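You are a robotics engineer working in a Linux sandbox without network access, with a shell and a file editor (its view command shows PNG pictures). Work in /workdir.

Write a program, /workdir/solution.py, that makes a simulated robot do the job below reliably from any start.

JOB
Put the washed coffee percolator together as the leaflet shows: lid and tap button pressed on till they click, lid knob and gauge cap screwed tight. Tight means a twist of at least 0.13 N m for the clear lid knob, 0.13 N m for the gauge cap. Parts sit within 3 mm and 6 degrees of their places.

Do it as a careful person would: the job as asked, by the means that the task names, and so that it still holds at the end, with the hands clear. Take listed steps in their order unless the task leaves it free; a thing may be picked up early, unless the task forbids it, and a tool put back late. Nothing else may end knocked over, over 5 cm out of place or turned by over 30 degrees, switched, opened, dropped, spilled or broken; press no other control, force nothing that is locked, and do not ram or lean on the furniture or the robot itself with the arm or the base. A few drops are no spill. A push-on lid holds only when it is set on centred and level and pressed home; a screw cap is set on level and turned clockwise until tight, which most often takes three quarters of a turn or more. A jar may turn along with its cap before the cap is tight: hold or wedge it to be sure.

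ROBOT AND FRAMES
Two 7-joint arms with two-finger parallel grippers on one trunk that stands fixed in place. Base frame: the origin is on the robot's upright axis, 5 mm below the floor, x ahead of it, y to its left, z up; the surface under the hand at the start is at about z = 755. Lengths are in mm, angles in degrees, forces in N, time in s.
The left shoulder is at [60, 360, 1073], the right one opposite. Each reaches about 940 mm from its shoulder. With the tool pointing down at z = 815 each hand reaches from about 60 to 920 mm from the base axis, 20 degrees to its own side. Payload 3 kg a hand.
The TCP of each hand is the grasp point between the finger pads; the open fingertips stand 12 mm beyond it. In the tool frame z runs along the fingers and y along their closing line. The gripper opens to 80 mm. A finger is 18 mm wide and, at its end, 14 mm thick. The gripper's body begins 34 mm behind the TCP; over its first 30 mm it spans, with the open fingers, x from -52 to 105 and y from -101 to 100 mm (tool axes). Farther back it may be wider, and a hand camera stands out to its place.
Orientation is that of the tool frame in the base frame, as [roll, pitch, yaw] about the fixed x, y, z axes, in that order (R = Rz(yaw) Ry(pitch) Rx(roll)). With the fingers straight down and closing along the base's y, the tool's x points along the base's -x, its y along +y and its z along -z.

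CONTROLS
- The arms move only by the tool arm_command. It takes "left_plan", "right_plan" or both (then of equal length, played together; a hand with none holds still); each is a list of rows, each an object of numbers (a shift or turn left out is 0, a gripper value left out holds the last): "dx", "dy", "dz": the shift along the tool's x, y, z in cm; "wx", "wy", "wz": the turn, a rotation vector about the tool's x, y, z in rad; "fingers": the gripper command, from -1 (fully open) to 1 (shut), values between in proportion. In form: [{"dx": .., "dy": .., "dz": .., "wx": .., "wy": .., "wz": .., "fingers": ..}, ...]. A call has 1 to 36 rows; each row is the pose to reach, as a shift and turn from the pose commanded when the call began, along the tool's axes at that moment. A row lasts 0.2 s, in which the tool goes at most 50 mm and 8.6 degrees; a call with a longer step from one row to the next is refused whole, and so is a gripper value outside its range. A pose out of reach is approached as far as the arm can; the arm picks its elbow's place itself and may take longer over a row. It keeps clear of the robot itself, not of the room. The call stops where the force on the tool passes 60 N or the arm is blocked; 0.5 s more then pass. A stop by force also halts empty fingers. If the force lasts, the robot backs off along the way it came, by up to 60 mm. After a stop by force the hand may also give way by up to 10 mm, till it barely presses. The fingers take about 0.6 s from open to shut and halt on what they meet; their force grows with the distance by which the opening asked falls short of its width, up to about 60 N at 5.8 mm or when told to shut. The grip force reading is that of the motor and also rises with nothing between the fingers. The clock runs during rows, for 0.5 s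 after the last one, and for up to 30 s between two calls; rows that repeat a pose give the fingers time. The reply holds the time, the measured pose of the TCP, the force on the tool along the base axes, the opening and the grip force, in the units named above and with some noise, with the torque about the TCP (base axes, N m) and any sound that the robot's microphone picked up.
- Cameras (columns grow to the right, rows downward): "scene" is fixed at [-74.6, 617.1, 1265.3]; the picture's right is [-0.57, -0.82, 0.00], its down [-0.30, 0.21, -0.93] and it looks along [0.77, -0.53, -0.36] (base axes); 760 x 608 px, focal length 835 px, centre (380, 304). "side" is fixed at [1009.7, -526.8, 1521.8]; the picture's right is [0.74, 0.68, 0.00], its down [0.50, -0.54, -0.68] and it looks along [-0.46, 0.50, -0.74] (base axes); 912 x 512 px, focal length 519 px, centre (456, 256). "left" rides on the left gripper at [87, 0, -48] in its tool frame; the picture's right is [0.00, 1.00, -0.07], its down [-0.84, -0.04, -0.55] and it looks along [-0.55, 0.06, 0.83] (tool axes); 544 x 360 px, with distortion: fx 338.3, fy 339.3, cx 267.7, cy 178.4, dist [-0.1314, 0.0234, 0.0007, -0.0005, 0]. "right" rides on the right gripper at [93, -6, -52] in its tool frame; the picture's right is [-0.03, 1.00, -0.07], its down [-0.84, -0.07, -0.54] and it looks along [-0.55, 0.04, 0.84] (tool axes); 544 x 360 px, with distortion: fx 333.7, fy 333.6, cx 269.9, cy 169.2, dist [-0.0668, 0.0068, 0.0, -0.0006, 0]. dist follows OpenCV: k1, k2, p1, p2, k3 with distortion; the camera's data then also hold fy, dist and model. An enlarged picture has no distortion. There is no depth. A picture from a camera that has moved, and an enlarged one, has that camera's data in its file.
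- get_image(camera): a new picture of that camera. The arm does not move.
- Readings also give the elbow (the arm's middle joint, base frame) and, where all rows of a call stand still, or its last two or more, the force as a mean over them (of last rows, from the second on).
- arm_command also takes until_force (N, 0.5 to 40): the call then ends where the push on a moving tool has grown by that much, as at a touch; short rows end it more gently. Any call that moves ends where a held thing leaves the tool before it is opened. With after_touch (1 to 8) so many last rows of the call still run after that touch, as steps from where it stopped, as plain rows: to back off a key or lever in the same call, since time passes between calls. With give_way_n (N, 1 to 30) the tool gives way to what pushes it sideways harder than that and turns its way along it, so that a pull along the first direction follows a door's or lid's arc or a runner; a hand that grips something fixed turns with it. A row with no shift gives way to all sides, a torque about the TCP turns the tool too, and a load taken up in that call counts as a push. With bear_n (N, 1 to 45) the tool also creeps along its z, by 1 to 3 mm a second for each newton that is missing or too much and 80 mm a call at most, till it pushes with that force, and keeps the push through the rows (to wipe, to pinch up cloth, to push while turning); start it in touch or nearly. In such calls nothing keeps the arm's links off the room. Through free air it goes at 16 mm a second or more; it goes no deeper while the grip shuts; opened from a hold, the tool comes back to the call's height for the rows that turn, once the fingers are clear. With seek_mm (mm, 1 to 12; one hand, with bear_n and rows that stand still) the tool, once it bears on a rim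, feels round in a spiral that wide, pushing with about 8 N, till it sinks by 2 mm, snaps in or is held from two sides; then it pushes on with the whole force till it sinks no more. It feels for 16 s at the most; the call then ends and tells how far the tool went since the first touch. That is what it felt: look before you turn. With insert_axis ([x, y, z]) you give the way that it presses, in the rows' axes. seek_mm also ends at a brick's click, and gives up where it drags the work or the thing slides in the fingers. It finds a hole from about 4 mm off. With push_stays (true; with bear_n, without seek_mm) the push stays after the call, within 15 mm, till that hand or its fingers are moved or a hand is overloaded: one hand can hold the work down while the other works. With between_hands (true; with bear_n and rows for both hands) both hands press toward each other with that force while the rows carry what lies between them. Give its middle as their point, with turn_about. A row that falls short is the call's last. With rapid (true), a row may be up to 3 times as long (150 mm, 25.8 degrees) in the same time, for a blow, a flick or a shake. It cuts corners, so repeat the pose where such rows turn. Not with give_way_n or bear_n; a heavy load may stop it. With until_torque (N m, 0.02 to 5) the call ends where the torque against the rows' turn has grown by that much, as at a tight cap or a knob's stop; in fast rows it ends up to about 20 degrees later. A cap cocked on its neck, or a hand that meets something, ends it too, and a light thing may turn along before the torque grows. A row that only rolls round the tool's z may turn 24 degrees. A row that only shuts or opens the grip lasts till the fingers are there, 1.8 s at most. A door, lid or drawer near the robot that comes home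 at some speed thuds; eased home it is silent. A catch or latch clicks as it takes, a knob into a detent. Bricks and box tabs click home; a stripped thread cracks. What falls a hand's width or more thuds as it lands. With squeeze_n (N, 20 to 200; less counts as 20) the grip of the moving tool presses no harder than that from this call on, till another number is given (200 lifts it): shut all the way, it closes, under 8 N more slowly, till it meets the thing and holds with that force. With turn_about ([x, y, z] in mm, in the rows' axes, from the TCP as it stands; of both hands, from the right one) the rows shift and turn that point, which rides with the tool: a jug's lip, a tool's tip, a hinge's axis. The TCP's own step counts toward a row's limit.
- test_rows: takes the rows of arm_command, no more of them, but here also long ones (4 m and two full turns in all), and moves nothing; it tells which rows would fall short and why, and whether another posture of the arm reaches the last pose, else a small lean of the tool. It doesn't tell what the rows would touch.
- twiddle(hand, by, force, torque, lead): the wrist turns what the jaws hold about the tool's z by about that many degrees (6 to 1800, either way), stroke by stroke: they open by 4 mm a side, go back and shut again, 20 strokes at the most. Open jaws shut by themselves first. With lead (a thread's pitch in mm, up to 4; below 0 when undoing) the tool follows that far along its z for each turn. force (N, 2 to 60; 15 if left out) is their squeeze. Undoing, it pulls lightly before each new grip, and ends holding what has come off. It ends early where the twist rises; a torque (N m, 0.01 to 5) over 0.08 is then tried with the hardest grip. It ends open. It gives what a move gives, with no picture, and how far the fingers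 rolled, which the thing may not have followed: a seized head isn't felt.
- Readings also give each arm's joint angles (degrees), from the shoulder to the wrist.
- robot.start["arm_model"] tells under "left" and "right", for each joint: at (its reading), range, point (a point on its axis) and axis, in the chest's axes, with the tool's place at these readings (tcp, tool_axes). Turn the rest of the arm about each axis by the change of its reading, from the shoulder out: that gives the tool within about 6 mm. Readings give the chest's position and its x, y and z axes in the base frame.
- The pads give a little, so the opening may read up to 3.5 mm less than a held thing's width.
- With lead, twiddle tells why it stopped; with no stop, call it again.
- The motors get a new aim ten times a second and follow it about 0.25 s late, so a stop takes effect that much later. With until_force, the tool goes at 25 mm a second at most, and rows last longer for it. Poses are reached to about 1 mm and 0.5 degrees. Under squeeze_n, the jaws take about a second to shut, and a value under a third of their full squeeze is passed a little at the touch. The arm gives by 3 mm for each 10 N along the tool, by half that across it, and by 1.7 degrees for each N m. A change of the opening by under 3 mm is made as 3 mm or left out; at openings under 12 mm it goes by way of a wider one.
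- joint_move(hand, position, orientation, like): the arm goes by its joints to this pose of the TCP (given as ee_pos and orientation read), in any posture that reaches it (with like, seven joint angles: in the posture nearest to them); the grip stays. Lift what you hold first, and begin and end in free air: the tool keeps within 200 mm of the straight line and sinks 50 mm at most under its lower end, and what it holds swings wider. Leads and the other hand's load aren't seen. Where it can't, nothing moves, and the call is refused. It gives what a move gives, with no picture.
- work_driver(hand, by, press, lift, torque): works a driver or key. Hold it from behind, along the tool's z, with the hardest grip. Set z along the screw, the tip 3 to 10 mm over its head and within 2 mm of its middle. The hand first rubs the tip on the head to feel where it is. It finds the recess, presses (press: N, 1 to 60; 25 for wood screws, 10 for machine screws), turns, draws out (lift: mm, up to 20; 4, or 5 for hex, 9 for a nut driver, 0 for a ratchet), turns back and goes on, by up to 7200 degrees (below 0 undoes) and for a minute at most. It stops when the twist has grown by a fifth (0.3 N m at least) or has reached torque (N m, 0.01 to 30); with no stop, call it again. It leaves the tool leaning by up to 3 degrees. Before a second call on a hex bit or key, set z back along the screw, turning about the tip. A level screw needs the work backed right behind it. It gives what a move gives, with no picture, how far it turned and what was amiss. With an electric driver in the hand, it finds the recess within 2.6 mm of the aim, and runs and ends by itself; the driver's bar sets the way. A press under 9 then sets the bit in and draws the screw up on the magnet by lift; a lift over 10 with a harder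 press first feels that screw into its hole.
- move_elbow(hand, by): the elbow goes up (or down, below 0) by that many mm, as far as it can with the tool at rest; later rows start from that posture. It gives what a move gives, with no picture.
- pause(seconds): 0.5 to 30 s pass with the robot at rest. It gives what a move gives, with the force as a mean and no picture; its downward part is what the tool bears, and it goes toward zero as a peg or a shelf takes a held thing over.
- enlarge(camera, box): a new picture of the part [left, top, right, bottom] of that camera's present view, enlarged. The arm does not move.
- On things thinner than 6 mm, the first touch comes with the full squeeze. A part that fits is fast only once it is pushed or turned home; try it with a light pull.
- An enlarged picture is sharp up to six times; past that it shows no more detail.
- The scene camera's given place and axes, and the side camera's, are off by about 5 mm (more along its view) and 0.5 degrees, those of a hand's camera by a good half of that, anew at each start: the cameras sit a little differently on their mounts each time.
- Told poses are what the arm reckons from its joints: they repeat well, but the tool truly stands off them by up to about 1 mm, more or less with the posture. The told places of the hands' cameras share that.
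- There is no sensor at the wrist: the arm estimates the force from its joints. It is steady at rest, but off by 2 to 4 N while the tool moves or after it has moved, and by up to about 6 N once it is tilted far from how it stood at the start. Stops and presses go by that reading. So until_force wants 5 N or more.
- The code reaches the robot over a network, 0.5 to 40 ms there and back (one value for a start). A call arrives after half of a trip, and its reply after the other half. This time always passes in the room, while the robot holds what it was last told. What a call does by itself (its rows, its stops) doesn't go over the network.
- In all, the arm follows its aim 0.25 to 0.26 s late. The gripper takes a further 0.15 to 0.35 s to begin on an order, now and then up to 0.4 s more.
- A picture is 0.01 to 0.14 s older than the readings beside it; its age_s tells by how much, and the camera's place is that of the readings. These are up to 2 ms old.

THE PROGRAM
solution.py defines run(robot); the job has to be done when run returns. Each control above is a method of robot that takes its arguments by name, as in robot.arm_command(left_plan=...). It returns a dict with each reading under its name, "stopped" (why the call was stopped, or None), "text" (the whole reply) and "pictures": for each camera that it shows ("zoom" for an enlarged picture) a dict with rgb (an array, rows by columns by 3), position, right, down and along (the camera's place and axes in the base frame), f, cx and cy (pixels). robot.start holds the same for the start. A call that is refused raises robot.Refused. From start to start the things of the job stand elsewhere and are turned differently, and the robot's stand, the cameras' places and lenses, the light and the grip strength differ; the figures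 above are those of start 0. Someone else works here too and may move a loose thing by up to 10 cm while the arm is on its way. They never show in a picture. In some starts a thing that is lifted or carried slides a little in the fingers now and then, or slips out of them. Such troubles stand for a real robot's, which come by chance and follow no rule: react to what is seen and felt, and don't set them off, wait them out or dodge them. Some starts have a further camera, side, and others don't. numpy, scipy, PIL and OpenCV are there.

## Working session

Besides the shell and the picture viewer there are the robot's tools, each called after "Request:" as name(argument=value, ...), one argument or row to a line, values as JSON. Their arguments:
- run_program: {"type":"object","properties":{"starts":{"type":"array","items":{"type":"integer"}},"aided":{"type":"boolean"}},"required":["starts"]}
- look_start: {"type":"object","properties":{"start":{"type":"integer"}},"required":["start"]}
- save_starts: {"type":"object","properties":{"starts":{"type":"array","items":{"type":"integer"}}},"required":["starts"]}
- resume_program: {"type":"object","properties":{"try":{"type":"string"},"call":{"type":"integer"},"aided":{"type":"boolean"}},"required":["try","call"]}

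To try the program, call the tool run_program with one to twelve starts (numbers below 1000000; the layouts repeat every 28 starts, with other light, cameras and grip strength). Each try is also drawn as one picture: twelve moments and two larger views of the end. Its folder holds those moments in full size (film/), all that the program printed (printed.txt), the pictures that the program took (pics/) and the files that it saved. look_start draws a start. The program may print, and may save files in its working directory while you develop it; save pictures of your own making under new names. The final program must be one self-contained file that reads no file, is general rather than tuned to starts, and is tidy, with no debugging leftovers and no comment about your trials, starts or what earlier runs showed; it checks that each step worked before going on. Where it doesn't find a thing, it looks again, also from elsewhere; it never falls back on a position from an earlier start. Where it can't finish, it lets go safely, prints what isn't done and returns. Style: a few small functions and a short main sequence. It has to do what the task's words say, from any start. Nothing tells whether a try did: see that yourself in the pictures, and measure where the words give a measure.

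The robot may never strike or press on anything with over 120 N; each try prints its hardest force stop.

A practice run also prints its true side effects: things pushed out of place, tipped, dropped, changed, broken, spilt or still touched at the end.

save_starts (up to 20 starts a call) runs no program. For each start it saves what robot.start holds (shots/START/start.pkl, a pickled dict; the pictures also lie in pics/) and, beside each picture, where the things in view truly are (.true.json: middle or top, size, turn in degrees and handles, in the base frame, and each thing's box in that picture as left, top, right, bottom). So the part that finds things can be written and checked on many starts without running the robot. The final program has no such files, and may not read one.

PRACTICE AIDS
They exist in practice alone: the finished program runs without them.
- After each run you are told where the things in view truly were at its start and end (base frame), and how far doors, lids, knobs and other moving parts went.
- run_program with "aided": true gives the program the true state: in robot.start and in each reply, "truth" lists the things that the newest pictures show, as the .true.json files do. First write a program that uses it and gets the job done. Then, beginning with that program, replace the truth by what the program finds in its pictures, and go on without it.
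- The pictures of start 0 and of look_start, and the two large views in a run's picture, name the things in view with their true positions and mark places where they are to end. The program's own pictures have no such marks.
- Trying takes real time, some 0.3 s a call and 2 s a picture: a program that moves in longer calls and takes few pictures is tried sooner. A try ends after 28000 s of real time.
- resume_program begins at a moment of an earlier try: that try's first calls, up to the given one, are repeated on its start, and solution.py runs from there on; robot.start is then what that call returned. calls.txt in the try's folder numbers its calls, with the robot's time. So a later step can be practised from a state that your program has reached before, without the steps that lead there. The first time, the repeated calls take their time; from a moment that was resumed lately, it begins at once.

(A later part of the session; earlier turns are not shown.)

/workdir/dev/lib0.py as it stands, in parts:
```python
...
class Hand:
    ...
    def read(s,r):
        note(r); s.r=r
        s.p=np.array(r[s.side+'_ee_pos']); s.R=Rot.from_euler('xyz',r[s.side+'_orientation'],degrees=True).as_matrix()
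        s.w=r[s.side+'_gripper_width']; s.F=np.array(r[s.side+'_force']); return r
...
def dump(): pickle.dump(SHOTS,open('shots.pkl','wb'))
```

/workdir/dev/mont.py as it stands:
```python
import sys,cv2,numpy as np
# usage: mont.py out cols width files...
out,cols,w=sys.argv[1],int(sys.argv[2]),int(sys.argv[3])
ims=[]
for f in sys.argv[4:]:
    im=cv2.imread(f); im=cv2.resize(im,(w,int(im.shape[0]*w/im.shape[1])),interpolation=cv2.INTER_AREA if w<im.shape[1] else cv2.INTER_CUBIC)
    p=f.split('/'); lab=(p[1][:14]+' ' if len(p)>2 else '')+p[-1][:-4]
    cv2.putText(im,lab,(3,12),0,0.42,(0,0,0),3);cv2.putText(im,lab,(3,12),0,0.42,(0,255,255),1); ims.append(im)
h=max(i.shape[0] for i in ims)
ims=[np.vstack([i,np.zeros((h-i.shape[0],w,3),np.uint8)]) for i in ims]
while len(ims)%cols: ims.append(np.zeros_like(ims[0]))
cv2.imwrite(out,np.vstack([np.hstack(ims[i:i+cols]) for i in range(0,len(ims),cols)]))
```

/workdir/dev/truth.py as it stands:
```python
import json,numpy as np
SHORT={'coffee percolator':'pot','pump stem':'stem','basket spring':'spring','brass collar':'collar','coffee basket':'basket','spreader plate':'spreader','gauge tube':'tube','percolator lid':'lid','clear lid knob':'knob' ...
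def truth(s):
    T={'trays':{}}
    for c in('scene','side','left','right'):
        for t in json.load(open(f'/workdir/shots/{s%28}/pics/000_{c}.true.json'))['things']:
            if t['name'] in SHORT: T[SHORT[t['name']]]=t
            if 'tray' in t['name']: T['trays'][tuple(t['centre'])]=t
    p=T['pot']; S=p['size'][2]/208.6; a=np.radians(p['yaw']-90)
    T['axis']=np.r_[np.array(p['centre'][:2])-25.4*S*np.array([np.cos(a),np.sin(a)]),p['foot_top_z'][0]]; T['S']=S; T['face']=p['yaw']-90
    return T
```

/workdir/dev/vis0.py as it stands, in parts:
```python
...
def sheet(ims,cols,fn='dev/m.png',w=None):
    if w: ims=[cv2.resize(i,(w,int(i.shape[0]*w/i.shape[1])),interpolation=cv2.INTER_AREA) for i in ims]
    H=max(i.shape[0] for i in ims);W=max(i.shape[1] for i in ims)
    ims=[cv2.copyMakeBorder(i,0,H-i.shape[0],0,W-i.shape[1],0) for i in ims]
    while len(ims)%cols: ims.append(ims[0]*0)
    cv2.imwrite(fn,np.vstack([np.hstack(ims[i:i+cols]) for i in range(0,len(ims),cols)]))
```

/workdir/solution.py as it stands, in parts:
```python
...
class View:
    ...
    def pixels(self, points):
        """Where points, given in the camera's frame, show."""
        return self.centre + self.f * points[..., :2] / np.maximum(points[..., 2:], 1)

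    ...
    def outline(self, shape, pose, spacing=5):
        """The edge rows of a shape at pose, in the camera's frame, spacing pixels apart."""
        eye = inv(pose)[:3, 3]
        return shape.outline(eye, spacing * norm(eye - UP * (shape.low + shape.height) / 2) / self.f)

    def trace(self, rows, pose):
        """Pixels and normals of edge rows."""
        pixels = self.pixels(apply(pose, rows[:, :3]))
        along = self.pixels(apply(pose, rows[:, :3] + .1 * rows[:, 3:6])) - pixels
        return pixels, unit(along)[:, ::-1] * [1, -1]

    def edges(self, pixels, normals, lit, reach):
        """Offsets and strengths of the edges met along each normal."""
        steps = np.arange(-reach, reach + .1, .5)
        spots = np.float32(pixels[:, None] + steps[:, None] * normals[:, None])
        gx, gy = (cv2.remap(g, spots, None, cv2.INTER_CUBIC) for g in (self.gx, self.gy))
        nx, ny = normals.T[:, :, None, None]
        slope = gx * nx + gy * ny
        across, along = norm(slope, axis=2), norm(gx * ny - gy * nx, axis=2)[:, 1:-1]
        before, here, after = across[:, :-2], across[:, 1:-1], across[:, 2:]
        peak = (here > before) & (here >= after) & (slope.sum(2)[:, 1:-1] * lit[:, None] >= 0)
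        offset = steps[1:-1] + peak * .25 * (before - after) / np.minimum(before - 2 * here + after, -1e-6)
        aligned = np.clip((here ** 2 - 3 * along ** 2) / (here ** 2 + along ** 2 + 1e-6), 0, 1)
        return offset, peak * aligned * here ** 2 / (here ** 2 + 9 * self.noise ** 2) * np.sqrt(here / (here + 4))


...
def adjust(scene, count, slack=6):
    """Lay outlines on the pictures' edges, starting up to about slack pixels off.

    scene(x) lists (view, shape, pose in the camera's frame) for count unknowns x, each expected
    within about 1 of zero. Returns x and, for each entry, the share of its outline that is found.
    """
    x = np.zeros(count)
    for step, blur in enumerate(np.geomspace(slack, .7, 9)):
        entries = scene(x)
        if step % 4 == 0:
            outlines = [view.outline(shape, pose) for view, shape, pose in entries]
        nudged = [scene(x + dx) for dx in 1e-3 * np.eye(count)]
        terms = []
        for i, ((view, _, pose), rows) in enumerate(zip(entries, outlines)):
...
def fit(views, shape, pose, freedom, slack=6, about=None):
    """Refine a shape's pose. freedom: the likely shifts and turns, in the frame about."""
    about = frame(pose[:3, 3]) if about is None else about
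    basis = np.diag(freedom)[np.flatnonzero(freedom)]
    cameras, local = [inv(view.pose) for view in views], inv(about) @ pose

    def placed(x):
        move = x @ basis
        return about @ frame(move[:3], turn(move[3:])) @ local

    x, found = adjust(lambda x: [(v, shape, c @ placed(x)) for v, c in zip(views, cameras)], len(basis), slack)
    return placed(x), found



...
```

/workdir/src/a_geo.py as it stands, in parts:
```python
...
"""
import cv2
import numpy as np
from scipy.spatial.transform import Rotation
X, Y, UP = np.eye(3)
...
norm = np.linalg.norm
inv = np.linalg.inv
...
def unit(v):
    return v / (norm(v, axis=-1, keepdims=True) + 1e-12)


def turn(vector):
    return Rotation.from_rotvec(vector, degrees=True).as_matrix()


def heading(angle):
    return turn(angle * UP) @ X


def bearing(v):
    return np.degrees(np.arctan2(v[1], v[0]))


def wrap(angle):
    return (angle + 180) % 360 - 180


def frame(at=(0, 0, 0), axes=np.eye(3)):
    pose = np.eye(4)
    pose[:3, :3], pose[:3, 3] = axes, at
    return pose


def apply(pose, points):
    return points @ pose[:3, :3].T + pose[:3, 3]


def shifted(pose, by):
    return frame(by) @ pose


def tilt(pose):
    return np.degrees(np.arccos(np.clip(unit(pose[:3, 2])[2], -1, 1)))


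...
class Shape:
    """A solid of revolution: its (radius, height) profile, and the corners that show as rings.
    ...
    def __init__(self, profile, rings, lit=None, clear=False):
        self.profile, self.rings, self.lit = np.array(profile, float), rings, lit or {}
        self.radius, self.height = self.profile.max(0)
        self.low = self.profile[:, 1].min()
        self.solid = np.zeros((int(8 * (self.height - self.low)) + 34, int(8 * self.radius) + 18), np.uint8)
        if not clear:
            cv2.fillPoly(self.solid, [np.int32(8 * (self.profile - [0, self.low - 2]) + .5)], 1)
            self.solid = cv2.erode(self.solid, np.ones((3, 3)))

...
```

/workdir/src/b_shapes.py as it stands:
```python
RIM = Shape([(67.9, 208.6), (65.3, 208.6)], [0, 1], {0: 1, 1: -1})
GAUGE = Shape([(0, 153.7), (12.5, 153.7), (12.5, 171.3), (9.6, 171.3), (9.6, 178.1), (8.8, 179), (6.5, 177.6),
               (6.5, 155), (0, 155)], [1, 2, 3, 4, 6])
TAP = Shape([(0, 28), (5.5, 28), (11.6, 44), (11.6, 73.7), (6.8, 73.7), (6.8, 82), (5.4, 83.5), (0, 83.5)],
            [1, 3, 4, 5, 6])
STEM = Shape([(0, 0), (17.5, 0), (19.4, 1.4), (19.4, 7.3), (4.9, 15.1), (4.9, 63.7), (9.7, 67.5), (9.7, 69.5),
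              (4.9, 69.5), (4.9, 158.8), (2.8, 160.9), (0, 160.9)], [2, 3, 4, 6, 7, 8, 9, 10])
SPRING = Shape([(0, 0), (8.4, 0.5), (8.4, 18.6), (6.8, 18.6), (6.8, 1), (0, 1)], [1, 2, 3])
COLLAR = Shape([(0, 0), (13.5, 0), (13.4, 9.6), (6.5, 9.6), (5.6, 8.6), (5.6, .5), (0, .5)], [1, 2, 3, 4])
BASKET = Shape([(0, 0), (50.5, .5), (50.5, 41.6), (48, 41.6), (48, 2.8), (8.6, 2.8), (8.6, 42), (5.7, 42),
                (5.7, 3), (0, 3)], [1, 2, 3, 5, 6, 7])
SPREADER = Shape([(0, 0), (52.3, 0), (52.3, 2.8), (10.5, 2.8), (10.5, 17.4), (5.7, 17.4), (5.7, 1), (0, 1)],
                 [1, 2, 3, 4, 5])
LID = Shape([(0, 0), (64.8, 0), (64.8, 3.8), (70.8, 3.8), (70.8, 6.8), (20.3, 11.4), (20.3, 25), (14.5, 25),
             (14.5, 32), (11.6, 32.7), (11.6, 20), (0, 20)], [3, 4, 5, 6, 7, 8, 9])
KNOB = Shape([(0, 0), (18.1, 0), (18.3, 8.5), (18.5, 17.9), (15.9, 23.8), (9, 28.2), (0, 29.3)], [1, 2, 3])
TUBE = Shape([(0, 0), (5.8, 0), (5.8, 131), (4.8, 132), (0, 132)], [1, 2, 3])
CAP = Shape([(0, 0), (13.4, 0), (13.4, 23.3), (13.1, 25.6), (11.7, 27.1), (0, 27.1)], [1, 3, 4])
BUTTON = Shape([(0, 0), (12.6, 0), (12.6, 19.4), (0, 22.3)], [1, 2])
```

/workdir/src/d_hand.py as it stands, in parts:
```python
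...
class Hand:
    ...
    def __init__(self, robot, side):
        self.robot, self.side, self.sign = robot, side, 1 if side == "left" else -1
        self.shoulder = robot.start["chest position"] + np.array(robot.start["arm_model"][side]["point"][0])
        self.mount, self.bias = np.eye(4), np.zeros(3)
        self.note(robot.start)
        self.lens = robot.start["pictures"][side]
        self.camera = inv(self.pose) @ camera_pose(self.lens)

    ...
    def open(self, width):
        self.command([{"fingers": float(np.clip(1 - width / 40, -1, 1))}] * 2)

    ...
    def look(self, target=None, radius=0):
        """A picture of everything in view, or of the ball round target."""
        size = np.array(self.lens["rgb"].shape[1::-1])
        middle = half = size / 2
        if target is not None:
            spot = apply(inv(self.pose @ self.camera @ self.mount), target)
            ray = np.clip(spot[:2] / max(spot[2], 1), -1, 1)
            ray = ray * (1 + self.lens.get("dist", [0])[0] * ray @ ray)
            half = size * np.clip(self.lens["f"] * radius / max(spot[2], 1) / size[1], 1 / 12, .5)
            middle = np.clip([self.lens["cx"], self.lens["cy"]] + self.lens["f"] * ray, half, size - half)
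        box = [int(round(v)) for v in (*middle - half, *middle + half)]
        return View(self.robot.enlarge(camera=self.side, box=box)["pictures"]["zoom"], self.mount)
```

```bash
cd /workdir; cat > src/c_vis.py <<'E'

# ------------------------------------------------------------------ seeing

class View:
    """A hand camera's picture with its colour gradients."""

    def __init__(self, picture, hand):
        self.rgb, self.f, self.hand = picture["rgb"], picture["f"], hand
        self.centre, self.size = np.array([picture["cx"], picture["cy"]]) - .5, np.array(self.rgb.shape[1::-1])
        self.given = camera_pose(picture)
        smooth = cv2.GaussianBlur(22 * np.sqrt(np.float32(self.rgb) + 30), (0, 0), 1)
        self.gx, self.gy = (cv2.Sobel(smooth, -1, dx, 1 - dx) / 8 for dx in (1, 0))
        self.noise = max(.25, np.percentile(np.sqrt((self.gx ** 2 + self.gy ** 2).sum(2)), 25))

    @property
    def camera(self):
        """The transform from the base frame to the camera's."""
        return inv(shifted(self.given @ self.hand.mount, self.hand.bias))

    def pixels(self, points):
        """Where points, given in the camera's frame, show."""
        return self.centre + self.f * points[..., :2] / np.maximum(points[..., 2:], 1)

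    def shows(self, pixels, margin=3):
        return ((pixels > margin) & (pixels < self.size - 1 - margin)).all(-1)

    def colours(self, points):
        """The shares of red, green and blue at points of the base frame; zero outside the picture."""
        pixels = self.pixels(apply(self.camera, points))
        col, row = np.moveaxis(np.clip(pixels + .5, 0, self.size - 1).astype(int), -1, 0)
        rgb = cv2.blur(self.rgb, (3, 3))[row, col] + 8.
        return rgb / rgb.sum(-1, keepdims=True) * self.shows(pixels)[..., None]

    def outline(self, shape, pose, spacing=5):
        """The edge rows of a shape at pose, in the camera's frame, spacing pixels apart."""
        eye = inv(pose)[:3, 3]
        return shape.outline(eye, spacing * norm(eye - shape.middle) / self.f)

    def trace(self, rows, pose):
        """Pixels and normals of edge rows."""
        pixels = self.pixels(apply(pose, rows[:, :3]))
        along = self.pixels(apply(pose, rows[:, :3] + .1 * rows[:, 3:6])) - pixels
        return pixels, unit(along)[:, ::-1] * [1, -1]

    def strength(self, across, along):
        """How surely, from 0 to 1, there is an edge with these gradients across and along it."""
        aligned = np.clip((across ** 2 - 3 * along ** 2) / (across ** 2 + along ** 2 + 1e-6), 0, 1)
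        return aligned * across ** 2 / (across ** 2 + 9 * self.noise ** 2) * np.sqrt(across / (across + 4))

    def edges(self, pixels, normals, lit, reach):
        """Offsets and strengths of the edges met along each normal."""
        steps = np.arange(-reach, reach + .1, .5)
        spots = np.float32(pixels[:, None] + steps[:, None] * normals[:, None])
        gx, gy = (cv2.remap(g, spots, None, cv2.INTER_CUBIC) for g in (self.gx, self.gy))
        nx, ny = normals.T[:, :, None, None]
        slope = gx * nx + gy * ny
        across, along = norm(slope, axis=2), norm(gx * ny - gy * nx, axis=2)[:, 1:-1]
        before, here, after = across[:, :-2], across[:, 1:-1], across[:, 2:]
        peak = (here > before) & (here >= after) & (slope.sum(2)[:, 1:-1] * lit[:, None] >= 0)
        offset = steps[1:-1] + peak * .25 * (before - after) / np.minimum(before - 2 * here + after, -1e-6)
        return offset, peak * self.strength(here, along)

    @cached_property
    def ridges(self):
        """For 12 normals, how much more each pixel is an edge than its surroundings are."""
        slopes = [norm(self.gx * nx + self.gy * ny, axis=2) for nx, ny, _ in map(heading, range(0, 180, 15))]
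        maps = [self.strength(slopes[k], slopes[k - 6]) for k in range(12)]
        maps = np.float32([cv2.GaussianBlur(m, (0, 0), .8) - cv2.GaussianBlur(m, (0, 0), 6) for m in maps])
        return np.pad(maps[:, 1:-1, 1:-1], ((0, 0), (1, 1), (1, 1)))

    def match(self, rows, pose, shifts):
        """How well edge rows lie on the picture's edges, for each shift of their pose in the base frame."""
        camera = self.camera
        normals = self.trace(rows, camera @ pose)[1]
        pixels = self.pixels(apply(camera @ pose, rows[:, :3]) + (shifts @ camera[:3, :3].T)[:, None])
        col, row = np.moveaxis(np.clip(pixels + .5, 0, self.size - 1).astype(int), -1, 0)
        return self.ridges[np.rint(bearing(normals.T) / 15).astype(int) % 12, row, col].mean(1)


def camera_pose(picture):
    return frame(picture["position"], np.column_stack([picture[k] for k in ("right", "down", "along")]))


def sweep(views, shape, pose, shifts):
    """How well a shape shows in each view, for each shift of its pose."""
    scores = np.zeros((len(views), len(shifts)))
    tiles = shifts[:, :2] // 80 @ [1000, 1]
    for tile in np.unique(tiles):
        group = shifts[tiles == tile]
        there = shifted(pose, group.mean(0))
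        for view, score in zip(views, scores):
            if view.shows(view.pixels(apply(view.camera @ there, shape.middle) + 0), -.25 * view.f):
                rows = view.outline(shape, view.camera @ there, 3)
                score[tiles == tile] = view.match(rows[::len(rows) // 90 + 1], there, group - group.mean(0))
    return scores


def peaks(scores, spots, count, apart=15):
    """The indices of the best spots that lie apart from each other."""
    scores, best = scores.copy(), []
    for _ in range(count):
        best.append(scores.argmax())
        scores[norm(spots - spots[best[-1]], axis=1) < apart] = -9
    return best


def adjust(scene, count, slack=6):
    """Lay outlines on the pictures' edges, starting up to about slack pixels off.

    scene(x) lists (view, shape, pose in the camera's frame) for count unknowns x, each expected
    within about 1 of zero. Returns x and, for each entry, the share of its outline that is found.
    """
    x = np.zeros(count)
    for step, blur in enumerate(np.geomspace(slack, .7, 9)):
        entries = scene(x)
        if step % 4 == 0:
            outlines = [view.outline(shape, pose) for view, shape, pose in entries]
        nudged = [scene(x + dx) for dx in 1e-3 * np.eye(count)]
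        terms = []
        for i, ((view, _, pose), rows) in enumerate(zip(entries, outlines)):
            pixels, normals = view.trace(rows, pose)
            offset, strength = view.edges(pixels, normals, rows[:, 6], round(3 * blur) + 2)
            moved = np.array([view.pixels(apply(other[i][2], rows[:, :3])) for other in nudged])
            shown = view.shows(pixels)
            terms.append((offset, strength * shown[:, None], 1e3 * ((moved - pixels) * normals).sum(2).T,
                          shown, np.full(len(rows), i)))
        offset, strength, rate, shown, entry = map(np.concatenate, zip(*terms))
        dx = np.zeros(count)
        for _ in range(6):
            pull = strength * np.exp(-.5 * ((offset - (rate @ dx)[:, None]) / blur) ** 2)
            total = pull.sum(1)
            found = total / (total + .15)
            weighted = rate.T * found / (4 * blur ** 2)
            aim = (pull * offset).sum(1) / (total + 1e-9)
            dx = np.linalg.solve(weighted @ rate + np.eye(count), weighted @ aim - x)
        x = x + dx
    return x, np.bincount(entry, found) / np.maximum(np.bincount(entry, shown), 10)


def fit(views, shape, pose, freedom, slack=6, about=None):
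    """Refine a shape's pose. freedom: the likely shifts and turns, in the frame about."""
    about = frame(apply(pose, shape.middle)) if about is None else about
    basis = np.diag(freedom)[np.flatnonzero(freedom)]
    cameras, local = [view.camera for view in views], inv(about) @ pose

    def placed(x):
        move = x @ basis
        return about @ frame(move[:3], turn(move[3:])) @ local

    x, found = adjust(lambda x: [(v, shape, c @ placed(x)) for v, c in zip(views, cameras)], len(basis), slack)
    return placed(x), found

E
python3 - <<'E'
s=open('/workdir/src/a_geo.py').read()
s=s.replace('import cv2\n','from functools import cached_property\n\nimport cv2\n')
s=s.replace("        self.low = self.profile[:, 1].min()\n","        self.low = self.profile[:, 1].min()\n        self.middle = UP * (self.low + self.height) / 2\n")
s=s.replace('''def tilt(pose):''','''def grid(*axes):
    return np.stack(np.meshgrid(*axes, indexing="ij"), -1).reshape(-1, len(axes)).astype(float)


def tilt(pose):''')
open('/workdir/src/a_geo.py','w').write(s)
s=open('/workdir/src/d_hand.py').read()
s=s.replace('["zoom"], self.mount)','["zoom"], self)')
open('/workdir/src/d_hand.py','w').write(s)
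s=open('/workdir/src/b_shapes.py').read()
s=s.replace('GAUGE =','BODY = Shape([(0, 45), (67.9, 45), (67.9, 208.6), (65.3, 208.6), (65.3, 50), (0, 50)], [2])\nSOCKET = Shape([(0, 0), (10, 0), (10, 19), (6.3, 19), (6.3, 1), (0, 1)], [1, 2, 3])\nGAUGE =',1)
open('/workdir/src/b_shapes.py','w').write(s)
E
cat > dev/off.py <<'E'
import sys,glob,pickle,time; sys.path.insert(0,'dev')
for f in sorted(glob.glob('src/[a-e]_*.py')): exec(open(f).read())
from truth import SHORT
from vis0 import sheet
np.set_printoptions(precision=2, suppress=True, linewidth=200)
class FH:
    def __init__(s,side): s.side=side; s.mount=np.eye(4); s.bias=np.zeros(3)
RUNS=sorted(glob.glob('runs/01[34]*/survey.pkl'),key=lambda f:int(f.split('start')[1].split('/')[0]))
def load(f):
    D,T,TR=pickle.load(open(f,'rb')); H={s:FH(s) for s in('left','right')}; V=[]
    for side,tag,p in D: v=View(p,H[side]); v.tag=tag; V.append(v)
    T={SHORT[k]:v for k,v in T.items() if k in SHORT}; T['trays']=TR
    p=T['pot']; S=T['S']=p['size'][2]/208.6; T['face']=p['yaw']-90; T['axis']=np.r_[(np.array(p['centre'])-25.4*S*heading(T['face']))[:2],p['foot_top_z'][0]]
    return int(f.split('start')[1].split('/')[0]),H,V,T
def paint(view,items,zoom=1):
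    im=cv2.resize(view.rgb[...,::-1],None,fx=zoom,fy=zoom,interpolation=cv2.INTER_CUBIC)
    for shape,pose in items:
        for p in view.trace(view.outline(shape,view.camera@pose,8/zoom),view.camera@pose)[0]:
            if abs(p).max()<3000: cv2.circle(im,tuple(np.round(((p+.5)*zoom-.5)*16).astype(int).tolist()),14,(255,0,255),-1,cv2.LINE_AA,4)
    return im[::-1,::-1].copy()
E
cat > dev/t2.py <<'E'
exec(open('dev/off.py').read())
OUT={}
for f in RUNS:
    s,H,V,T=load(f); t0=time.time(); first=[v for v in V if v.tag=='first']
    spots=grid(range(380,860,5),range(-260,261,5),range(720,780,6))
    sc=sweep(first,BODY,np.eye(4),spots).mean(0); b=peaks(sc,spots,2,40)
    C=spots[b[0]]+208.6*UP; true=T['axis']+UP*208.6*T['S']
    print(s,'%.1fs'%(time.time()-t0),sc[b],C-true,end=' ')
    pose,fo=fit(first,RIM,frame(spots[b[0]]),[8,8,8,0,0,0],4); C=apply(pose,RIM.middle); print(C-true,fo)
    P=[]
    for h in H.values():
        W=[v for v in V if v.hand is h and v.tag in('cal','watch')]
        def un(x): return frame(C+10*x[:3],np.eye(3)*(1+.03*x[3]))@frame(-208.6*UP), frame(3*x[4:7],turn(.4*x[7:]))
        def scene(x):
            pot,m=un(x); return [(v,RIM,inv(v.given@m)@pot) for v in W]
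        x,fo=adjust(scene,10,10); pot,h.mount=un(x); P.append(pot)
    mid=np.mean(P,0)
    for h,p in zip(H.values(),P): h.bias=apply(mid,RIM.middle)-apply(p,RIM.middle)
    W=[v for v in V if v.tag in('cal','watch')]; A=np.arange(0,360,1.); S=mid[0,0]
    sc=sum(sweep(W,sh,mid,np.array([r*S*heading(a+a0) for a in A])).mean(0) for sh,r,a0 in[(GAUGE,97.4,42.8),(TAP,113,0)])
    b=peaks(sc,np.array([100*heading(a) for a in A]),2,25)
    print('     ',mid[:3,3]-T['axis'],'S %.3f %.3f'%(S,T['S']),'bias',h.bias,fo,'face',wrap(A[b[0]]-T['face']),sc[b])
    OUT[s]=(mid@frame(axes=turn(A[b[0]]*UP)),{k:(h.mount,h.bias) for k,h in H.items()})
pickle.dump(OUT,open('dev/cal.pkl','wb'))
E
python3 dev/t2.py
```

```text
6 0.8s [0.26 0.19] [ 4.26 -4.73 -7.4 ] [ 0.12 -3.   -3.13] [0.57 0.39]
      [-0.44 -1.21 -0.2 ] S 0.958 0.959 bias [-0.32 -0.19 -1.07] [0.79 0.77 0.84 0.82 0.76 0.84] face 0.0 [0.56 0.04]
8 0.9s [0.23 0.09] [ 1.28 -1.47 -4.4 ] [-3.87 -2.12 -1.28] [0.48 0.31]
      [-0.06  0.56  0.11] S 0.982 0.983 bias [-0.18  0.65  0.12] [0.79 0.65 0.83 0.74 0.68 0.77] face 0.0 [0.43 0.03]
12 0.8s [0.32 0.15] [ 4.9  -4.36 -1.4 ] [ 0.84 -2.23 -0.15] [0.52 0.48]
      [ 0.14 -0.1  -0.48] S 1.019 1.021 bias [ 0.18 -0.59  0.39] [0.74 0.69 0.8  0.74 0.67 0.76] face 0.0 [0.24 0.02]
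13 0.8s [0.35 0.22] [ 1.14  0.83 -7.4 ] [ 0.63 -1.54 -5.17] [0.68 0.44]
      [ 0.08 -0.33 -0.15] S 1.000 0.997 bias [-0.58  0.22  0.98] [0.72 0.66 0.8  0.76 0.67 0.76] face 0.0 [0.38 0.02]
15 0.8s [0.34 0.18] [-2.31  2.66  4.6 ] [-1.4   2.09  2.34] [0.77 0.45]
      [-0.08  0.17  0.42] S 1.003 1.002 bias [ 0.62 -0.09  0.23] [0.8  0.69 0.83 0.73 0.72 0.8 ] face 0.0 [0.51 0.02]
16 0.8s [0.41 0.16] [ 1.74 -1.   -1.4 ] [-0.93 -3.15 -0.44] [0.55 0.71]
      [ 0.35 -0.19  0.83] S 1.004 1.007 bias [-0.25 -0.05 -0.27] [0.82 0.75 0.82 0.78 0.7  0.82] face 0.0 [0.47 0.02]
20 0.8s [0.37 0.13] [-3.75 -0.48 -1.4 ] [-5.58 -1.23  0.85] [0.53 0.68]
      [-0.34 -0.16  0.5 ] S 1.028 1.031 bias [-0.15  0.41  0.11] [0.83 0.62 0.82 0.8  0.76 0.82] face 0.0 [0.39 0.02]
24 0.8s [0.36 0.17] [ 4.89 -2.57 -1.4 ] [-0.38 -1.14 -1.27] [0.69 0.72]
      [ 0.05  0.03 -0.48] S 1.000 1.002 bias [-0.19  0.13 -0.21] [0.83 0.8  0.82 0.8  0.73 0.83] face 0.0 [0.48 0.02]
25 0.8s [0.3  0.22] [-5.53  2.89  2.6 ] [-1.28 -2.55  2.25] [0.64 0.28]
      [-0.95 -0.1  -0.15] S 0.977 0.978 bias [ 0.18 -0.4   0.31] [0.82 0.67 0.8  0.79 0.71 0.81] face 0.0 [0.45 0.02]
29 0.8s [0.28 0.1 ] [-2.44 -1.64 -0.4 ] [ 1.11 -2.15 -1.1 ] [0.73 0.29]
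      [ 0.22 -0.06  0.17] S 0.985 0.988 bias [-0.11 -0.11  0.01] [0.8  0.71 0.83 0.77 0.74 0.76] face 0.0 [0.47 0.02]
31 0.8s [0.34 0.2 ] [  4.57   2.11 -12.4 ] [-1.67  2.14 -6.06] [0.63 0.7 ]
      [-0.35 -0.23 -0.5 ] S 0.999 1.002 bias [ 0.38 -0.    0.97] [0.79 0.75 0.82 0.76 0.77 0.83] face 0.0 [0.51 0.02]
32 0.8s [0.3 0.2] [ 2.92  0.   -0.4 ] [ 0.78 -0.26  0.68] [0.62 0.67]
      [ 0.72 -0.45  0.23] S 0.985 0.988 bias [-0.33  0.   -0.58] [0.83 0.71 0.82 0.72 0.76 0.84] face 0.0 [0.46 0.02]
37 0.8s [0.34 0.14] [ 1.32 -1.3  -2.4 ] [-1.79  0.6  -0.65] [0.62 0.62]
      [-0.05 -0.1  -1.09] S 0.996 0.997 bias [-0.04 -0.31 -0.35] [0.78 0.68 0.78 0.7  0.68 0.77] face 0.0 [0.36 0.02]
45 0.8s [0.33 0.1 ] [-2.03 -3.78 -2.4 ] [-1.29 -1.97 -1.21] [0.67 0.25]
      [-0.16  0.27 -1.18] S 1.006 1.012 bias [0.01 0.47 0.13] [0.83 0.74 0.83 0.8  0.77 0.84] face 0.0 [0.5  0.02]
46 0.8s [0.29 0.23] [-3.19 -4.1  -0.4 ] [-3.8  -3.58  1.14] [0.47 0.48]
      [-1.17 -0.56 -0.52] S 0.978 0.978 bias [-0.11 -0.69  0.25] [0.75 0.65 0.78 0.77 0.69 0.73] face 0.0 [0.47 0.02]
54 0.8s [0.39 0.17] [-6.28 -2.7   3.6 ] [-7.99 -5.21  4.08] [0.52 0.68]
      [ 0.13 -0.8  -0.53] S 1.025 1.026 bias [-0.28 -0.36  0.11] [0.82 0.73 0.82 0.73 0.7  0.82] face 0.0 [0.4  0.02]
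```

```bash
cd /workdir; cat >> dev/off.py <<'E'
def loadcal(f):
    s,H,V,T=load(f); pot,M=pickle.load(open('dev/cal.pkl','rb'))[s]
    for k,h in H.items(): h.mount,h.bias=M[k]
    return s,H,V,T,pot,norm(pot[:3,0])
E
cat > dev/t3.py <<'E'
exec(open('dev/off.py').read())
SH=dict(lid=LID,basket=BASKET,spreader=SPREADER,stem=STEM,tube=TUBE,knob=KNOB,cap=CAP,button=BUTTON,collar=COLLAR,spring=SPRING)
print('   ',*['%-13s'%n for n in SH])
for f in RUNS:
    s,H,V,T,pot,S=loadcal(f); t0=time.time(); W=[v for v in V if v.tag in sys.argv[1].split(',')]
    spots=pot[:3,3]+grid(np.arange(-230,270,2.5),np.arange(-450,451,2.5),[4]); spots=spots[norm(spots-pot[:3,3],axis=1)>80]
    o=[]
    for n,sh in SH.items():
        sc=sweep(W,sh,frame(axes=S*np.eye(3)),spots); sc=np.sort(sc,0)[-int(sys.argv[2]):].mean(0); d=norm(spots[:,:2]-T[n]['centre'][:2],axis=1)
        a=sc[d<6].max(); b=peaks(sc,spots,9); rank=([i for i,k in enumerate(b) if d[k]<8]+[9])[0]
        o.append('%.2f/%.2f %s'%(a,sc[d>20].max(),'#%d'%rank if rank else '  ')+('L' if T[n]['tilt']>20 else ' '))
    print('%3d'%s,*o,'%.0fs'%(time.time()-t0),flush=True)
E
python3 dev/t3.py wide,first 3
```

```text
    lid           basket        spreader      stem          tube          knob          cap           button        collar        spring       
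  6 0.45/0.11     0.36/0.18     0.37/0.16     0.04/0.13 #9L 0.27/0.13     0.36/0.44 #1  0.46/0.48 #1  0.53/0.48     0.51/0.29     0.22/0.41 #4  11s
  8 0.40/0.10     0.26/0.11     0.36/0.15     0.20/0.14     0.23/0.11     0.29/0.45 #1  0.27/0.33 #1  0.31/0.30     0.29/0.21     0.17/0.32 #3  11s
 12 0.39/0.12     0.30/0.14     0.35/0.17     0.25/0.12     0.26/0.11     0.37/0.38 #1  0.42/0.40     0.45/0.39     0.40/0.27     0.17/0.32 #9  11s
 13 0.40/0.11     0.36/0.10     0.32/0.20     0.22/0.12     0.27/0.13     0.27/0.41 #3  0.42/0.42     0.46/0.41     0.45/0.26     0.40/0.31     12s
 15 0.42/0.15     0.32/0.12     0.50/0.17     0.04/0.16 #9L 0.27/0.12     0.39/0.43 #1  0.47/0.46     0.48/0.40     0.38/0.29     0.30/0.35 #2  11s
 16 0.47/0.10     0.34/0.17     0.43/0.20     0.01/0.16 #9L 0.35/0.11     0.44/0.45 #1  0.45/0.46 #1  0.54/0.39     0.20/0.29 #3  0.31/0.43 #2  12s
 20 0.44/0.10     0.35/0.12     0.43/0.19     0.30/0.15     0.23/0.13     0.43/0.43     0.23/0.39 #4  0.51/0.47     0.52/0.26     0.13/0.36 #9  12s
 24 0.45/0.12     0.35/0.15     0.43/0.19     0.27/0.17     0.28/0.12     0.40/0.46 #1  0.43/0.44 #1  0.52/0.37     0.31/0.31 #1  0.30/0.36 #1  11s
 25 0.45/0.13     0.34/0.15     0.51/0.18     0.34/0.16     0.34/0.16     0.38/0.46 #1  0.44/0.47 #1  0.51/0.37     0.27/0.33 #1  0.28/0.36 #2  12s
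 29 0.42/0.12     0.30/0.11     0.33/0.14     0.30/0.13     0.29/0.14     0.37/0.43 #1  0.42/0.45 #1  0.50/0.36     0.44/0.27     0.22/0.31 #3  12s
 31 0.43/0.10     0.35/0.10     0.30/0.16     0.31/0.15     0.32/0.13     0.37/0.44 #1  0.47/0.45     0.52/0.45     0.44/0.34     0.19/0.37 #5  11s
 32 0.49/0.16     0.37/0.14     0.45/0.19     0.28/0.21     0.21/0.14     0.37/0.57 #1  0.43/0.43 #1  0.48/0.39     0.48/0.28     0.21/0.38 #4  12s
 37 0.38/0.12     0.32/0.17     0.51/0.21     0.26/0.14     0.26/0.11     0.25/0.46 #2  0.28/0.37 #2  0.38/0.33     0.39/0.20     0.12/0.39 #9  12s
 45 0.38/0.11     0.33/0.23     0.50/0.27     0.19/0.12     0.31/0.15     0.32/0.35 #1  0.42/0.40     0.43/0.49 #1  0.49/0.20     0.23/0.41 #3  12s
 46 0.40/0.10     0.35/0.09     0.32/0.16     0.27/0.17     0.27/0.12     0.47/0.42     0.38/0.39 #1  0.46/0.36     0.45/0.25     0.28/0.33 #2  12s
 54 0.45/0.12     0.34/0.17     0.51/0.17     0.32/0.16     0.22/0.12     0.31/0.47 #2  0.30/0.36 #2  0.43/0.39     0.53/0.22     0.21/0.34 #4  12s
```

```bash
cd /workdir; cat > dev/t4.py <<'E'
exec(open('dev/off.py').read())
ims=[]
for f in RUNS:
    s,H,V,T,pot,S=loadcal(f); c=np.array(T[sys.argv[1]]['centre']); row=[]
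    for tag in('wide','quad'):
        W=[v for v in V if v.tag==tag and v.shows(v.pixels(apply(v.camera,c)),8)]; W.sort(key=lambda v:norm(apply(v.camera,c)))
        U=[W[0]]+[v for v in W if norm(v.given[:3,3]-W[0].given[:3,3])>5][:1]
        for v in (U*2)[:2]:
            q=apply(v.camera,c); p=v.pixels(q); r=int(v.f*26/q[2])
            row.append(cv2.resize(cv2.getRectSubPix(v.rgb,(2*r,2*r),tuple(map(float,p))),(130,130),interpolation=cv2.INTER_CUBIC)[::-1,::-1,::-1].copy())
    cv2.putText(row[0],str(s),(2,12),0,.45,(0,255,255)); ims+=row
sheet(ims,12)
E
python3 dev/t4.py spring
```

```text
(no output)
```

View /workdir/dev/m.png

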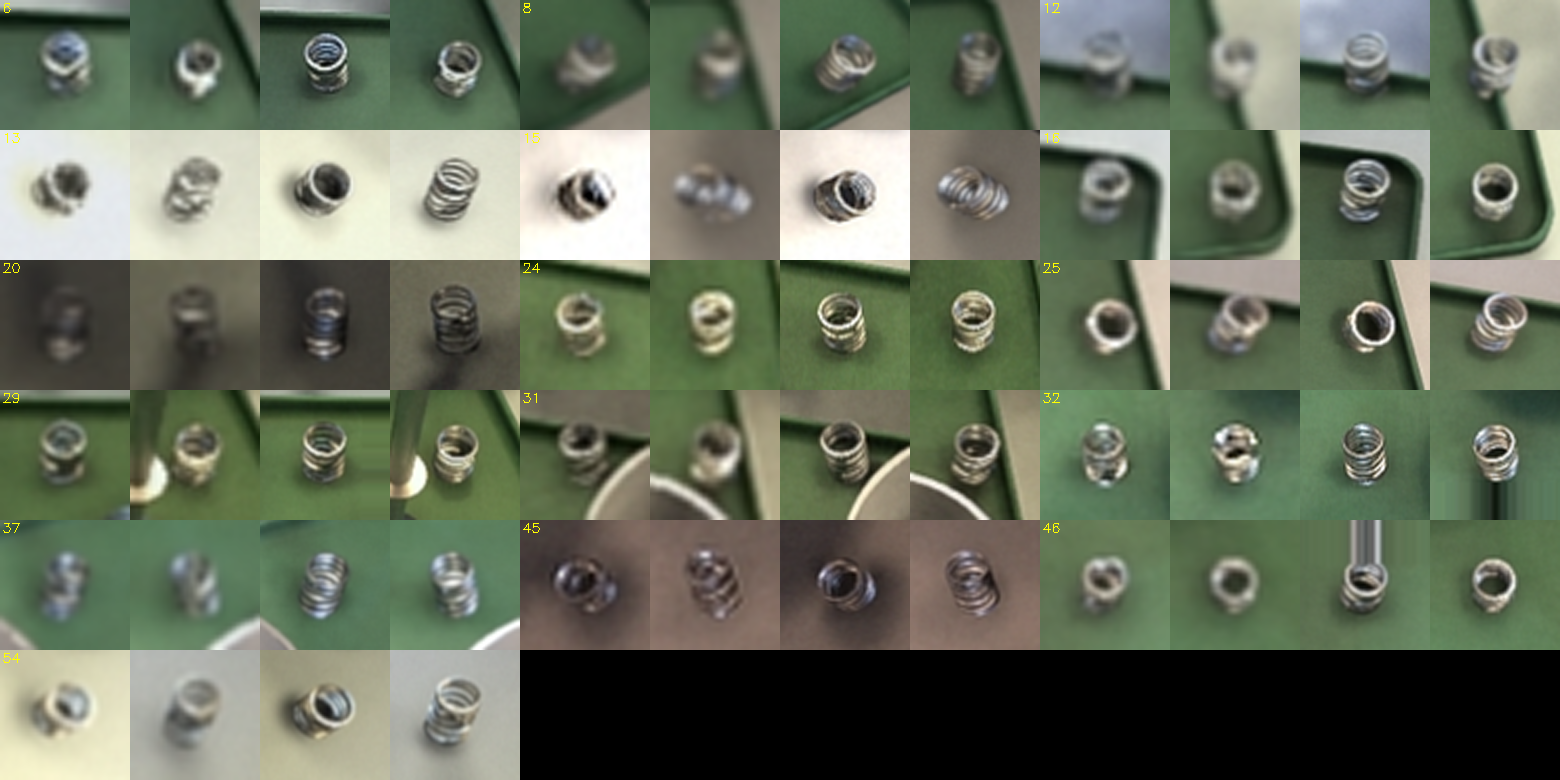

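```bash
cd /workdir; cat > dev/t3.py <<'E'
exec(open('dev/off.py').read())
SH=dict(lid=LID,basket=BASKET,spreader=SPREADER,stem=STEM,tube=TUBE,button=BUTTON,knob=KNOB,cap=CAP,collar=COLLAR,socket=SOCKET,spring=SPRING)
print('   ',*['%-13s'%n for n in SH])
for f in RUNS[int(sys.argv[3])::2]:
    s,H,V,T,pot,S=loadcal(f); t0=time.time(); W=[v for v in V if v.tag in sys.argv[1].split(',')]
    spots=pot[:3,3]+grid(np.arange(-230,270,2),np.arange(-450,451,2),[4]); taken=[(pot[:3,3],76)]
    eyes=np.array([v.given[0,3]//5+v.given[1,3]//5*1000 for v in W])
    o=[]
    for n,sh in SH.items():
        sp=spots[np.all([norm((spots-c)[:,:2],axis=1)>r+sh.radius-6 for c,r in taken],0)]
        sc=sweep(W,sh,frame(axes=S*np.eye(3)),sp); sc=np.array([sc[eyes==e].max(0) for e in set(eyes)]); sc=np.sort(sc,0)[-int(sys.argv[2]):].mean(0)
        if n=='button': sc=sc+np.max([v.colours(sp+UP*20)@[1,-1,0] for v in W],0).clip(0,.3)*(sc>.15)
        b=peaks(sc,sp,9)
        if n=='socket': T[n]=dict(centre=sp[b[0]],tilt=0); dd=norm(sp[b[0]][:2]-T['tube']['centre'][:2])
        d=norm(sp[:,:2]-T[n]['centre'][:2],axis=1)
        a=np.r_[sc[d<6],0].max(); rank=([i for i,k in enumerate(b) if d[k]<8]+[9])[0]
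        if T[n]['tilt']<20: taken.append((np.array(T[n]['centre']),sh.radius))
        o.append('%.2f/%.2f %s'%(a,sc[d>20].max(),'#%d'%rank if rank else '  ')+('L' if T[n]['tilt']>20 else ' '))
    print('%3d'%s,*o,'%.0f %.0fs'%(dd,time.time()-t0),flush=True)
E
OMP_NUM_THREADS=1 python3 dev/t3.py quad 2 0 > /tmp/a & OMP_NUM_THREADS=1 python3 dev/t3.py quad 2 1 | tail -n +2 > /tmp/b; wait; cat /tmp/a /tmp/b
```

```text
    lid           basket        spreader      stem          tube          button        knob          cap           collar        socket        spring       
  6 0.29/0.09     0.31/0.14     0.36/0.12     0.00/0.11 #9L 0.25/0.16     0.76/0.48     0.27/0.17     0.39/0.27     0.54/0.16     0.42/0.25     0.28/0.21     16 28s
 12 0.28/0.09     0.24/0.10     0.35/0.12     0.28/0.10     0.31/0.16     0.75/0.31     0.26/0.17     0.37/0.22     0.40/0.16     0.36/0.19     0.20/0.19     23 31s
 15 0.29/0.09     0.26/0.12     0.42/0.08     0.03/0.11 #9L 0.36/0.13     0.73/0.32     0.30/0.16     0.40/0.22     0.42/0.13     0.41/0.25     0.36/0.21     18 30s
 20 0.35/0.09     0.31/0.09     0.36/0.10     0.26/0.15     0.35/0.16     0.83/0.50     0.33/0.14     0.35/0.21     0.46/0.16     0.30/0.17     0.15/0.25 #6  25 30s
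 25 0.29/0.08     0.28/0.14     0.48/0.09     0.39/0.13     0.32/0.13     0.74/0.34     0.30/0.12     0.39/0.17     0.32/0.18     0.33/0.24     0.38/0.24     27 28s
 31 0.27/0.08     0.33/0.10     0.24/0.10     0.31/0.13     0.32/0.16     0.77/0.51     0.28/0.14     0.39/0.26     0.48/0.20     0.38/0.21     0.30/0.22     27 30s
 37 0.33/0.07     0.29/0.14     0.35/0.11     0.26/0.10     0.28/0.16     0.70/0.48     0.17/0.17     0.39/0.30     0.37/0.24     0.41/0.31     0.14/0.37 #8  29 31s
 46 0.27/0.06     0.34/0.07     0.26/0.13     0.35/0.14     0.31/0.13     0.76/0.50     0.34/0.15     0.33/0.26     0.49/0.18     0.33/0.30     0.34/0.19     29 30s
  8 0.27/0.09     0.28/0.13     0.37/0.08     0.28/0.10     0.27/0.14     0.69/0.53     0.26/0.16     0.34/0.24     0.28/0.14     0.37/0.18     0.18/0.26 #3  21 31s
 13 0.30/0.08     0.28/0.10     0.25/0.11     0.23/0.13     0.34/0.19     0.66/0.47     0.23/0.18     0.39/0.22     0.38/0.18     0.38/0.31     0.38/0.20     18 32s
 16 0.34/0.08     0.34/0.12     0.41/0.10     0.02/0.14 #9L 0.29/0.13     0.75/0.27     0.33/0.14     0.35/0.19     0.23/0.18     0.32/0.30     0.34/0.21     18 31s
 24 0.36/0.10     0.35/0.11     0.37/0.12     0.32/0.15     0.40/0.16     0.81/0.32     0.34/0.14     0.39/0.16     0.38/0.16     0.40/0.22     0.27/0.20     27 30s
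 29 0.26/0.08     0.31/0.08     0.22/0.08     0.29/0.12     0.26/0.17     0.76/0.36     0.30/0.15     0.31/0.23     0.47/0.18     0.29/0.20     0.25/0.37 #1  28 31s
 32 0.37/0.10     0.33/0.11     0.35/0.08     0.24/0.09     0.27/0.17     0.79/0.41     0.28/0.17     0.43/0.19     0.43/0.13     0.39/0.17     0.23/0.20     17 30s
 45 0.27/0.07     0.29/0.11     0.38/0.10     0.31/0.10     0.32/0.13     0.73/0.44     0.18/0.15     0.43/0.24     0.42/0.14     0.38/0.20     0.25/0.21     23 31s
 54 0.30/0.08     0.28/0.11     0.35/0.10     0.26/0.09     0.25/0.16     0.74/0.33     0.20/0.14     0.31/0.22     0.43/0.14     0.31/0.19     0.27/0.23     25 30s
```

```bash
cd /workdir; cat > dev/t5.py <<'E'
exec(open('dev/off.py').read())
SH=dict(lid=LID,basket=BASKET,spreader=SPREADER,stem=STEM,tube=TUBE,button=BUTTON,knob=KNOB,cap=CAP,collar=COLLAR)
M=[SPRING,Shape([(0,0),(8.4,.5),(8.4,4),(8.4,7.5),(8.4,11),(8.4,14.5),(8.4,18.6),(6.8,18.6),(6.8,14.5),(6.8,11),(6.8,7.5),(6.8,1),(0,1)],range(1,11)),
   Shape([(0,0),(8.6,0),(8.6,18.6),(0,18.6)],[1,2])]
ims=[]
for f in RUNS[int(sys.argv[1])::2]:
    s,H,V,T,pot,S=loadcal(f); W=[v for v in V if v.tag=='quad']
    spots=pot[:3,3]+grid(np.arange(-230,270,2),np.arange(-450,451,2),[4]); taken=[(pot[:3,3],76)]+[(T[n]['centre'],sh.radius+30*(n=='tube')) for n,sh in SH.items() if T[n]['tilt']<20]
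    eyes=np.array([v.given[0,3]//5+v.given[1,3]//5*1000 for v in W]); o=[]
    sp=spots[np.all([norm((spots-c)[:,:2],axis=1)>r+3 for c,r in taken],0)]; d=norm(sp[:,:2]-T['spring']['centre'][:2],axis=1)
    for sig in(6,16):
        for v in W:
            slopes = [norm(v.gx * nx + v.gy * ny, axis=2) for nx, ny, _ in map(heading, range(0, 180, 15))]
            maps = [v.strength(slopes[k], slopes[k - 6]) for k in range(12)]
            maps = np.float32([cv2.GaussianBlur(m, (0, 0), .8) - cv2.GaussianBlur(m, (0, 0), sig) for m in maps])
            v.ridges=np.pad(maps[:, 1:-1, 1:-1], ((0, 0), (1, 1), (1, 1)))
        for sh in M:
            sc=sweep(W,sh,frame(axes=S*np.eye(3)),sp); raw=sc; sc=np.array([sc[eyes==e].max(0) for e in set(eyes)]); sc=np.sort(sc,0)
            for q in(sc[-2:].mean(0),sc[-2]):
                b=peaks(q,sp,9); rank=([i for i,k in enumerate(b) if d[k]<8]+[9])[0]
                o.append('%.2f/%.2f%s'%(q[d<6].max(),q[d>20].max(),'#%d'%rank if rank else '  '))
            if sig==16 and sh is M[1]:
                q=sc[-2:].mean(0); q[d<20]=0
                for k in peaks(q,sp,3):
                    v=W[raw[:,k].argmax()]; c=apply(v.camera,sp[k]+UP*9); r=int(v.f*40/c[2])
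                    ims.append(cv2.resize(cv2.getRectSubPix(v.rgb,(2*r,2*r),tuple(map(float,v.pixels(c)))),(100,100))[::-1,::-1,::-1].copy())
    print('%3d'%s,*o,flush=True)
sheet(ims,12,'/tmp/m%s.png'%sys.argv[1])
E
OMP_NUM_THREADS=1 python3 dev/t5.py 0 > /tmp/a & OMP_NUM_THREADS=1 python3 dev/t5.py 1 > /tmp/b; wait; cat /tmp/a /tmp/b | sed 's/0\././g'; python3 dev/mont.py dev/m.png 1 1200 /tmp/m0.png /tmp/m1.png
```

```text
  6 .28/.22   .27/.14   .21/.19   .19/.11   .28/.18   .28/.13   .36/.27   .35/.17   .29/.25   .27/.17   .37/.23   .36/.18  
 12 .20/.19   .19/.11   .13/.15#4 .12/.11   .19/.17   .13/.11   .26/.25   .26/.15   .19/.18   .19/.14   .26/.23   .19/.15  
 15 .36/.21   .30/.13   .26/.17   .24/.11   .36/.21   .31/.15   .46/.24   .41/.17   .37/.21   .36/.14   .47/.24   .42/.18  
 20 .15/.25#6 .12/.10   .12/.21#5 .10/.11#2 .15/.20#4 .10/.12#9 .21/.28#4 .16/.14   .18/.24#3 .16/.16   .19/.24#5 .13/.16#9
 25 .38/.24   .38/.14   .29/.18   .23/.10   .36/.18   .35/.17   .51/.29   .48/.16   .41/.22   .33/.16   .48/.24   .45/.20  
 31 .30/.22   .27/.13   .17/.16   .13/.10   .28/.17   .26/.14   .37/.27   .34/.17   .25/.22   .21/.17   .36/.22   .33/.19  
 37 .14/.37#8 .11/.37#9 .11/.24#6 .09/.23#8 .18/.30#3 .14/.29#5 .21/.44#5 .18/.43#4 .16/.31#6 .15/.30#5 .25/.36#3 .21/.34#4
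 46 .34/.18   .32/.13   .28/.17   .21/.11   .36/.16   .33/.12   .46/.23   .44/.19   .39/.23   .32/.17   .47/.22   .45/.20  
  8 .18/.26#3 .14/.11   .17/.19#2 .12/.10   .24/.21   .19/.12   .25/.29#2 .21/.13   .25/.23   .20/.12   .32/.24   .27/.14  
 13 .38/.20   .36/.12   .26/.15   .23/.14   .40/.18   .35/.16   .49/.24   .47/.17   .37/.22   .34/.22   .52/.24   .47/.20  
 16 .34/.21   .28/.10   .29/.15   .24/.10   .38/.20   .33/.12   .44/.25   .38/.14   .39/.21   .34/.13   .49/.24   .44/.15  
 24 .27/.21   .22/.11   .23/.14   .19/.10   .29/.19   .25/.14   .35/.23   .31/.15   .33/.18   .29/.16   .37/.22   .32/.17  
 29 .25/.37#1 .20/.35#1 .18/.21#1 .18/.19#1 .24/.26#1 .21/.23#1 .31/.42#1 .27/.40#1 .26/.27#1 .24/.26#1 .30/.31#1 .28/.29#1
 32 .23/.20   .16/.12   .16/.13   .12/.12   .27/.18   .14/.15#1 .32/.25   .24/.15   .24/.18   .20/.16   .34/.22   .22/.17  
 45 .25/.21   .20/.12   .18/.17   .16/.13   .24/.17   .21/.15   .35/.25   .28/.16   .28/.20   .24/.20   .34/.23   .28/.22  
 54 .27/.23   .26/.11   .14/.15#9 .12/.10#9 .24/.20   .23/.12   .36/.27   .35/.16   .23/.20#5 .21/.15#1 .33/.24   .32/.16  
```

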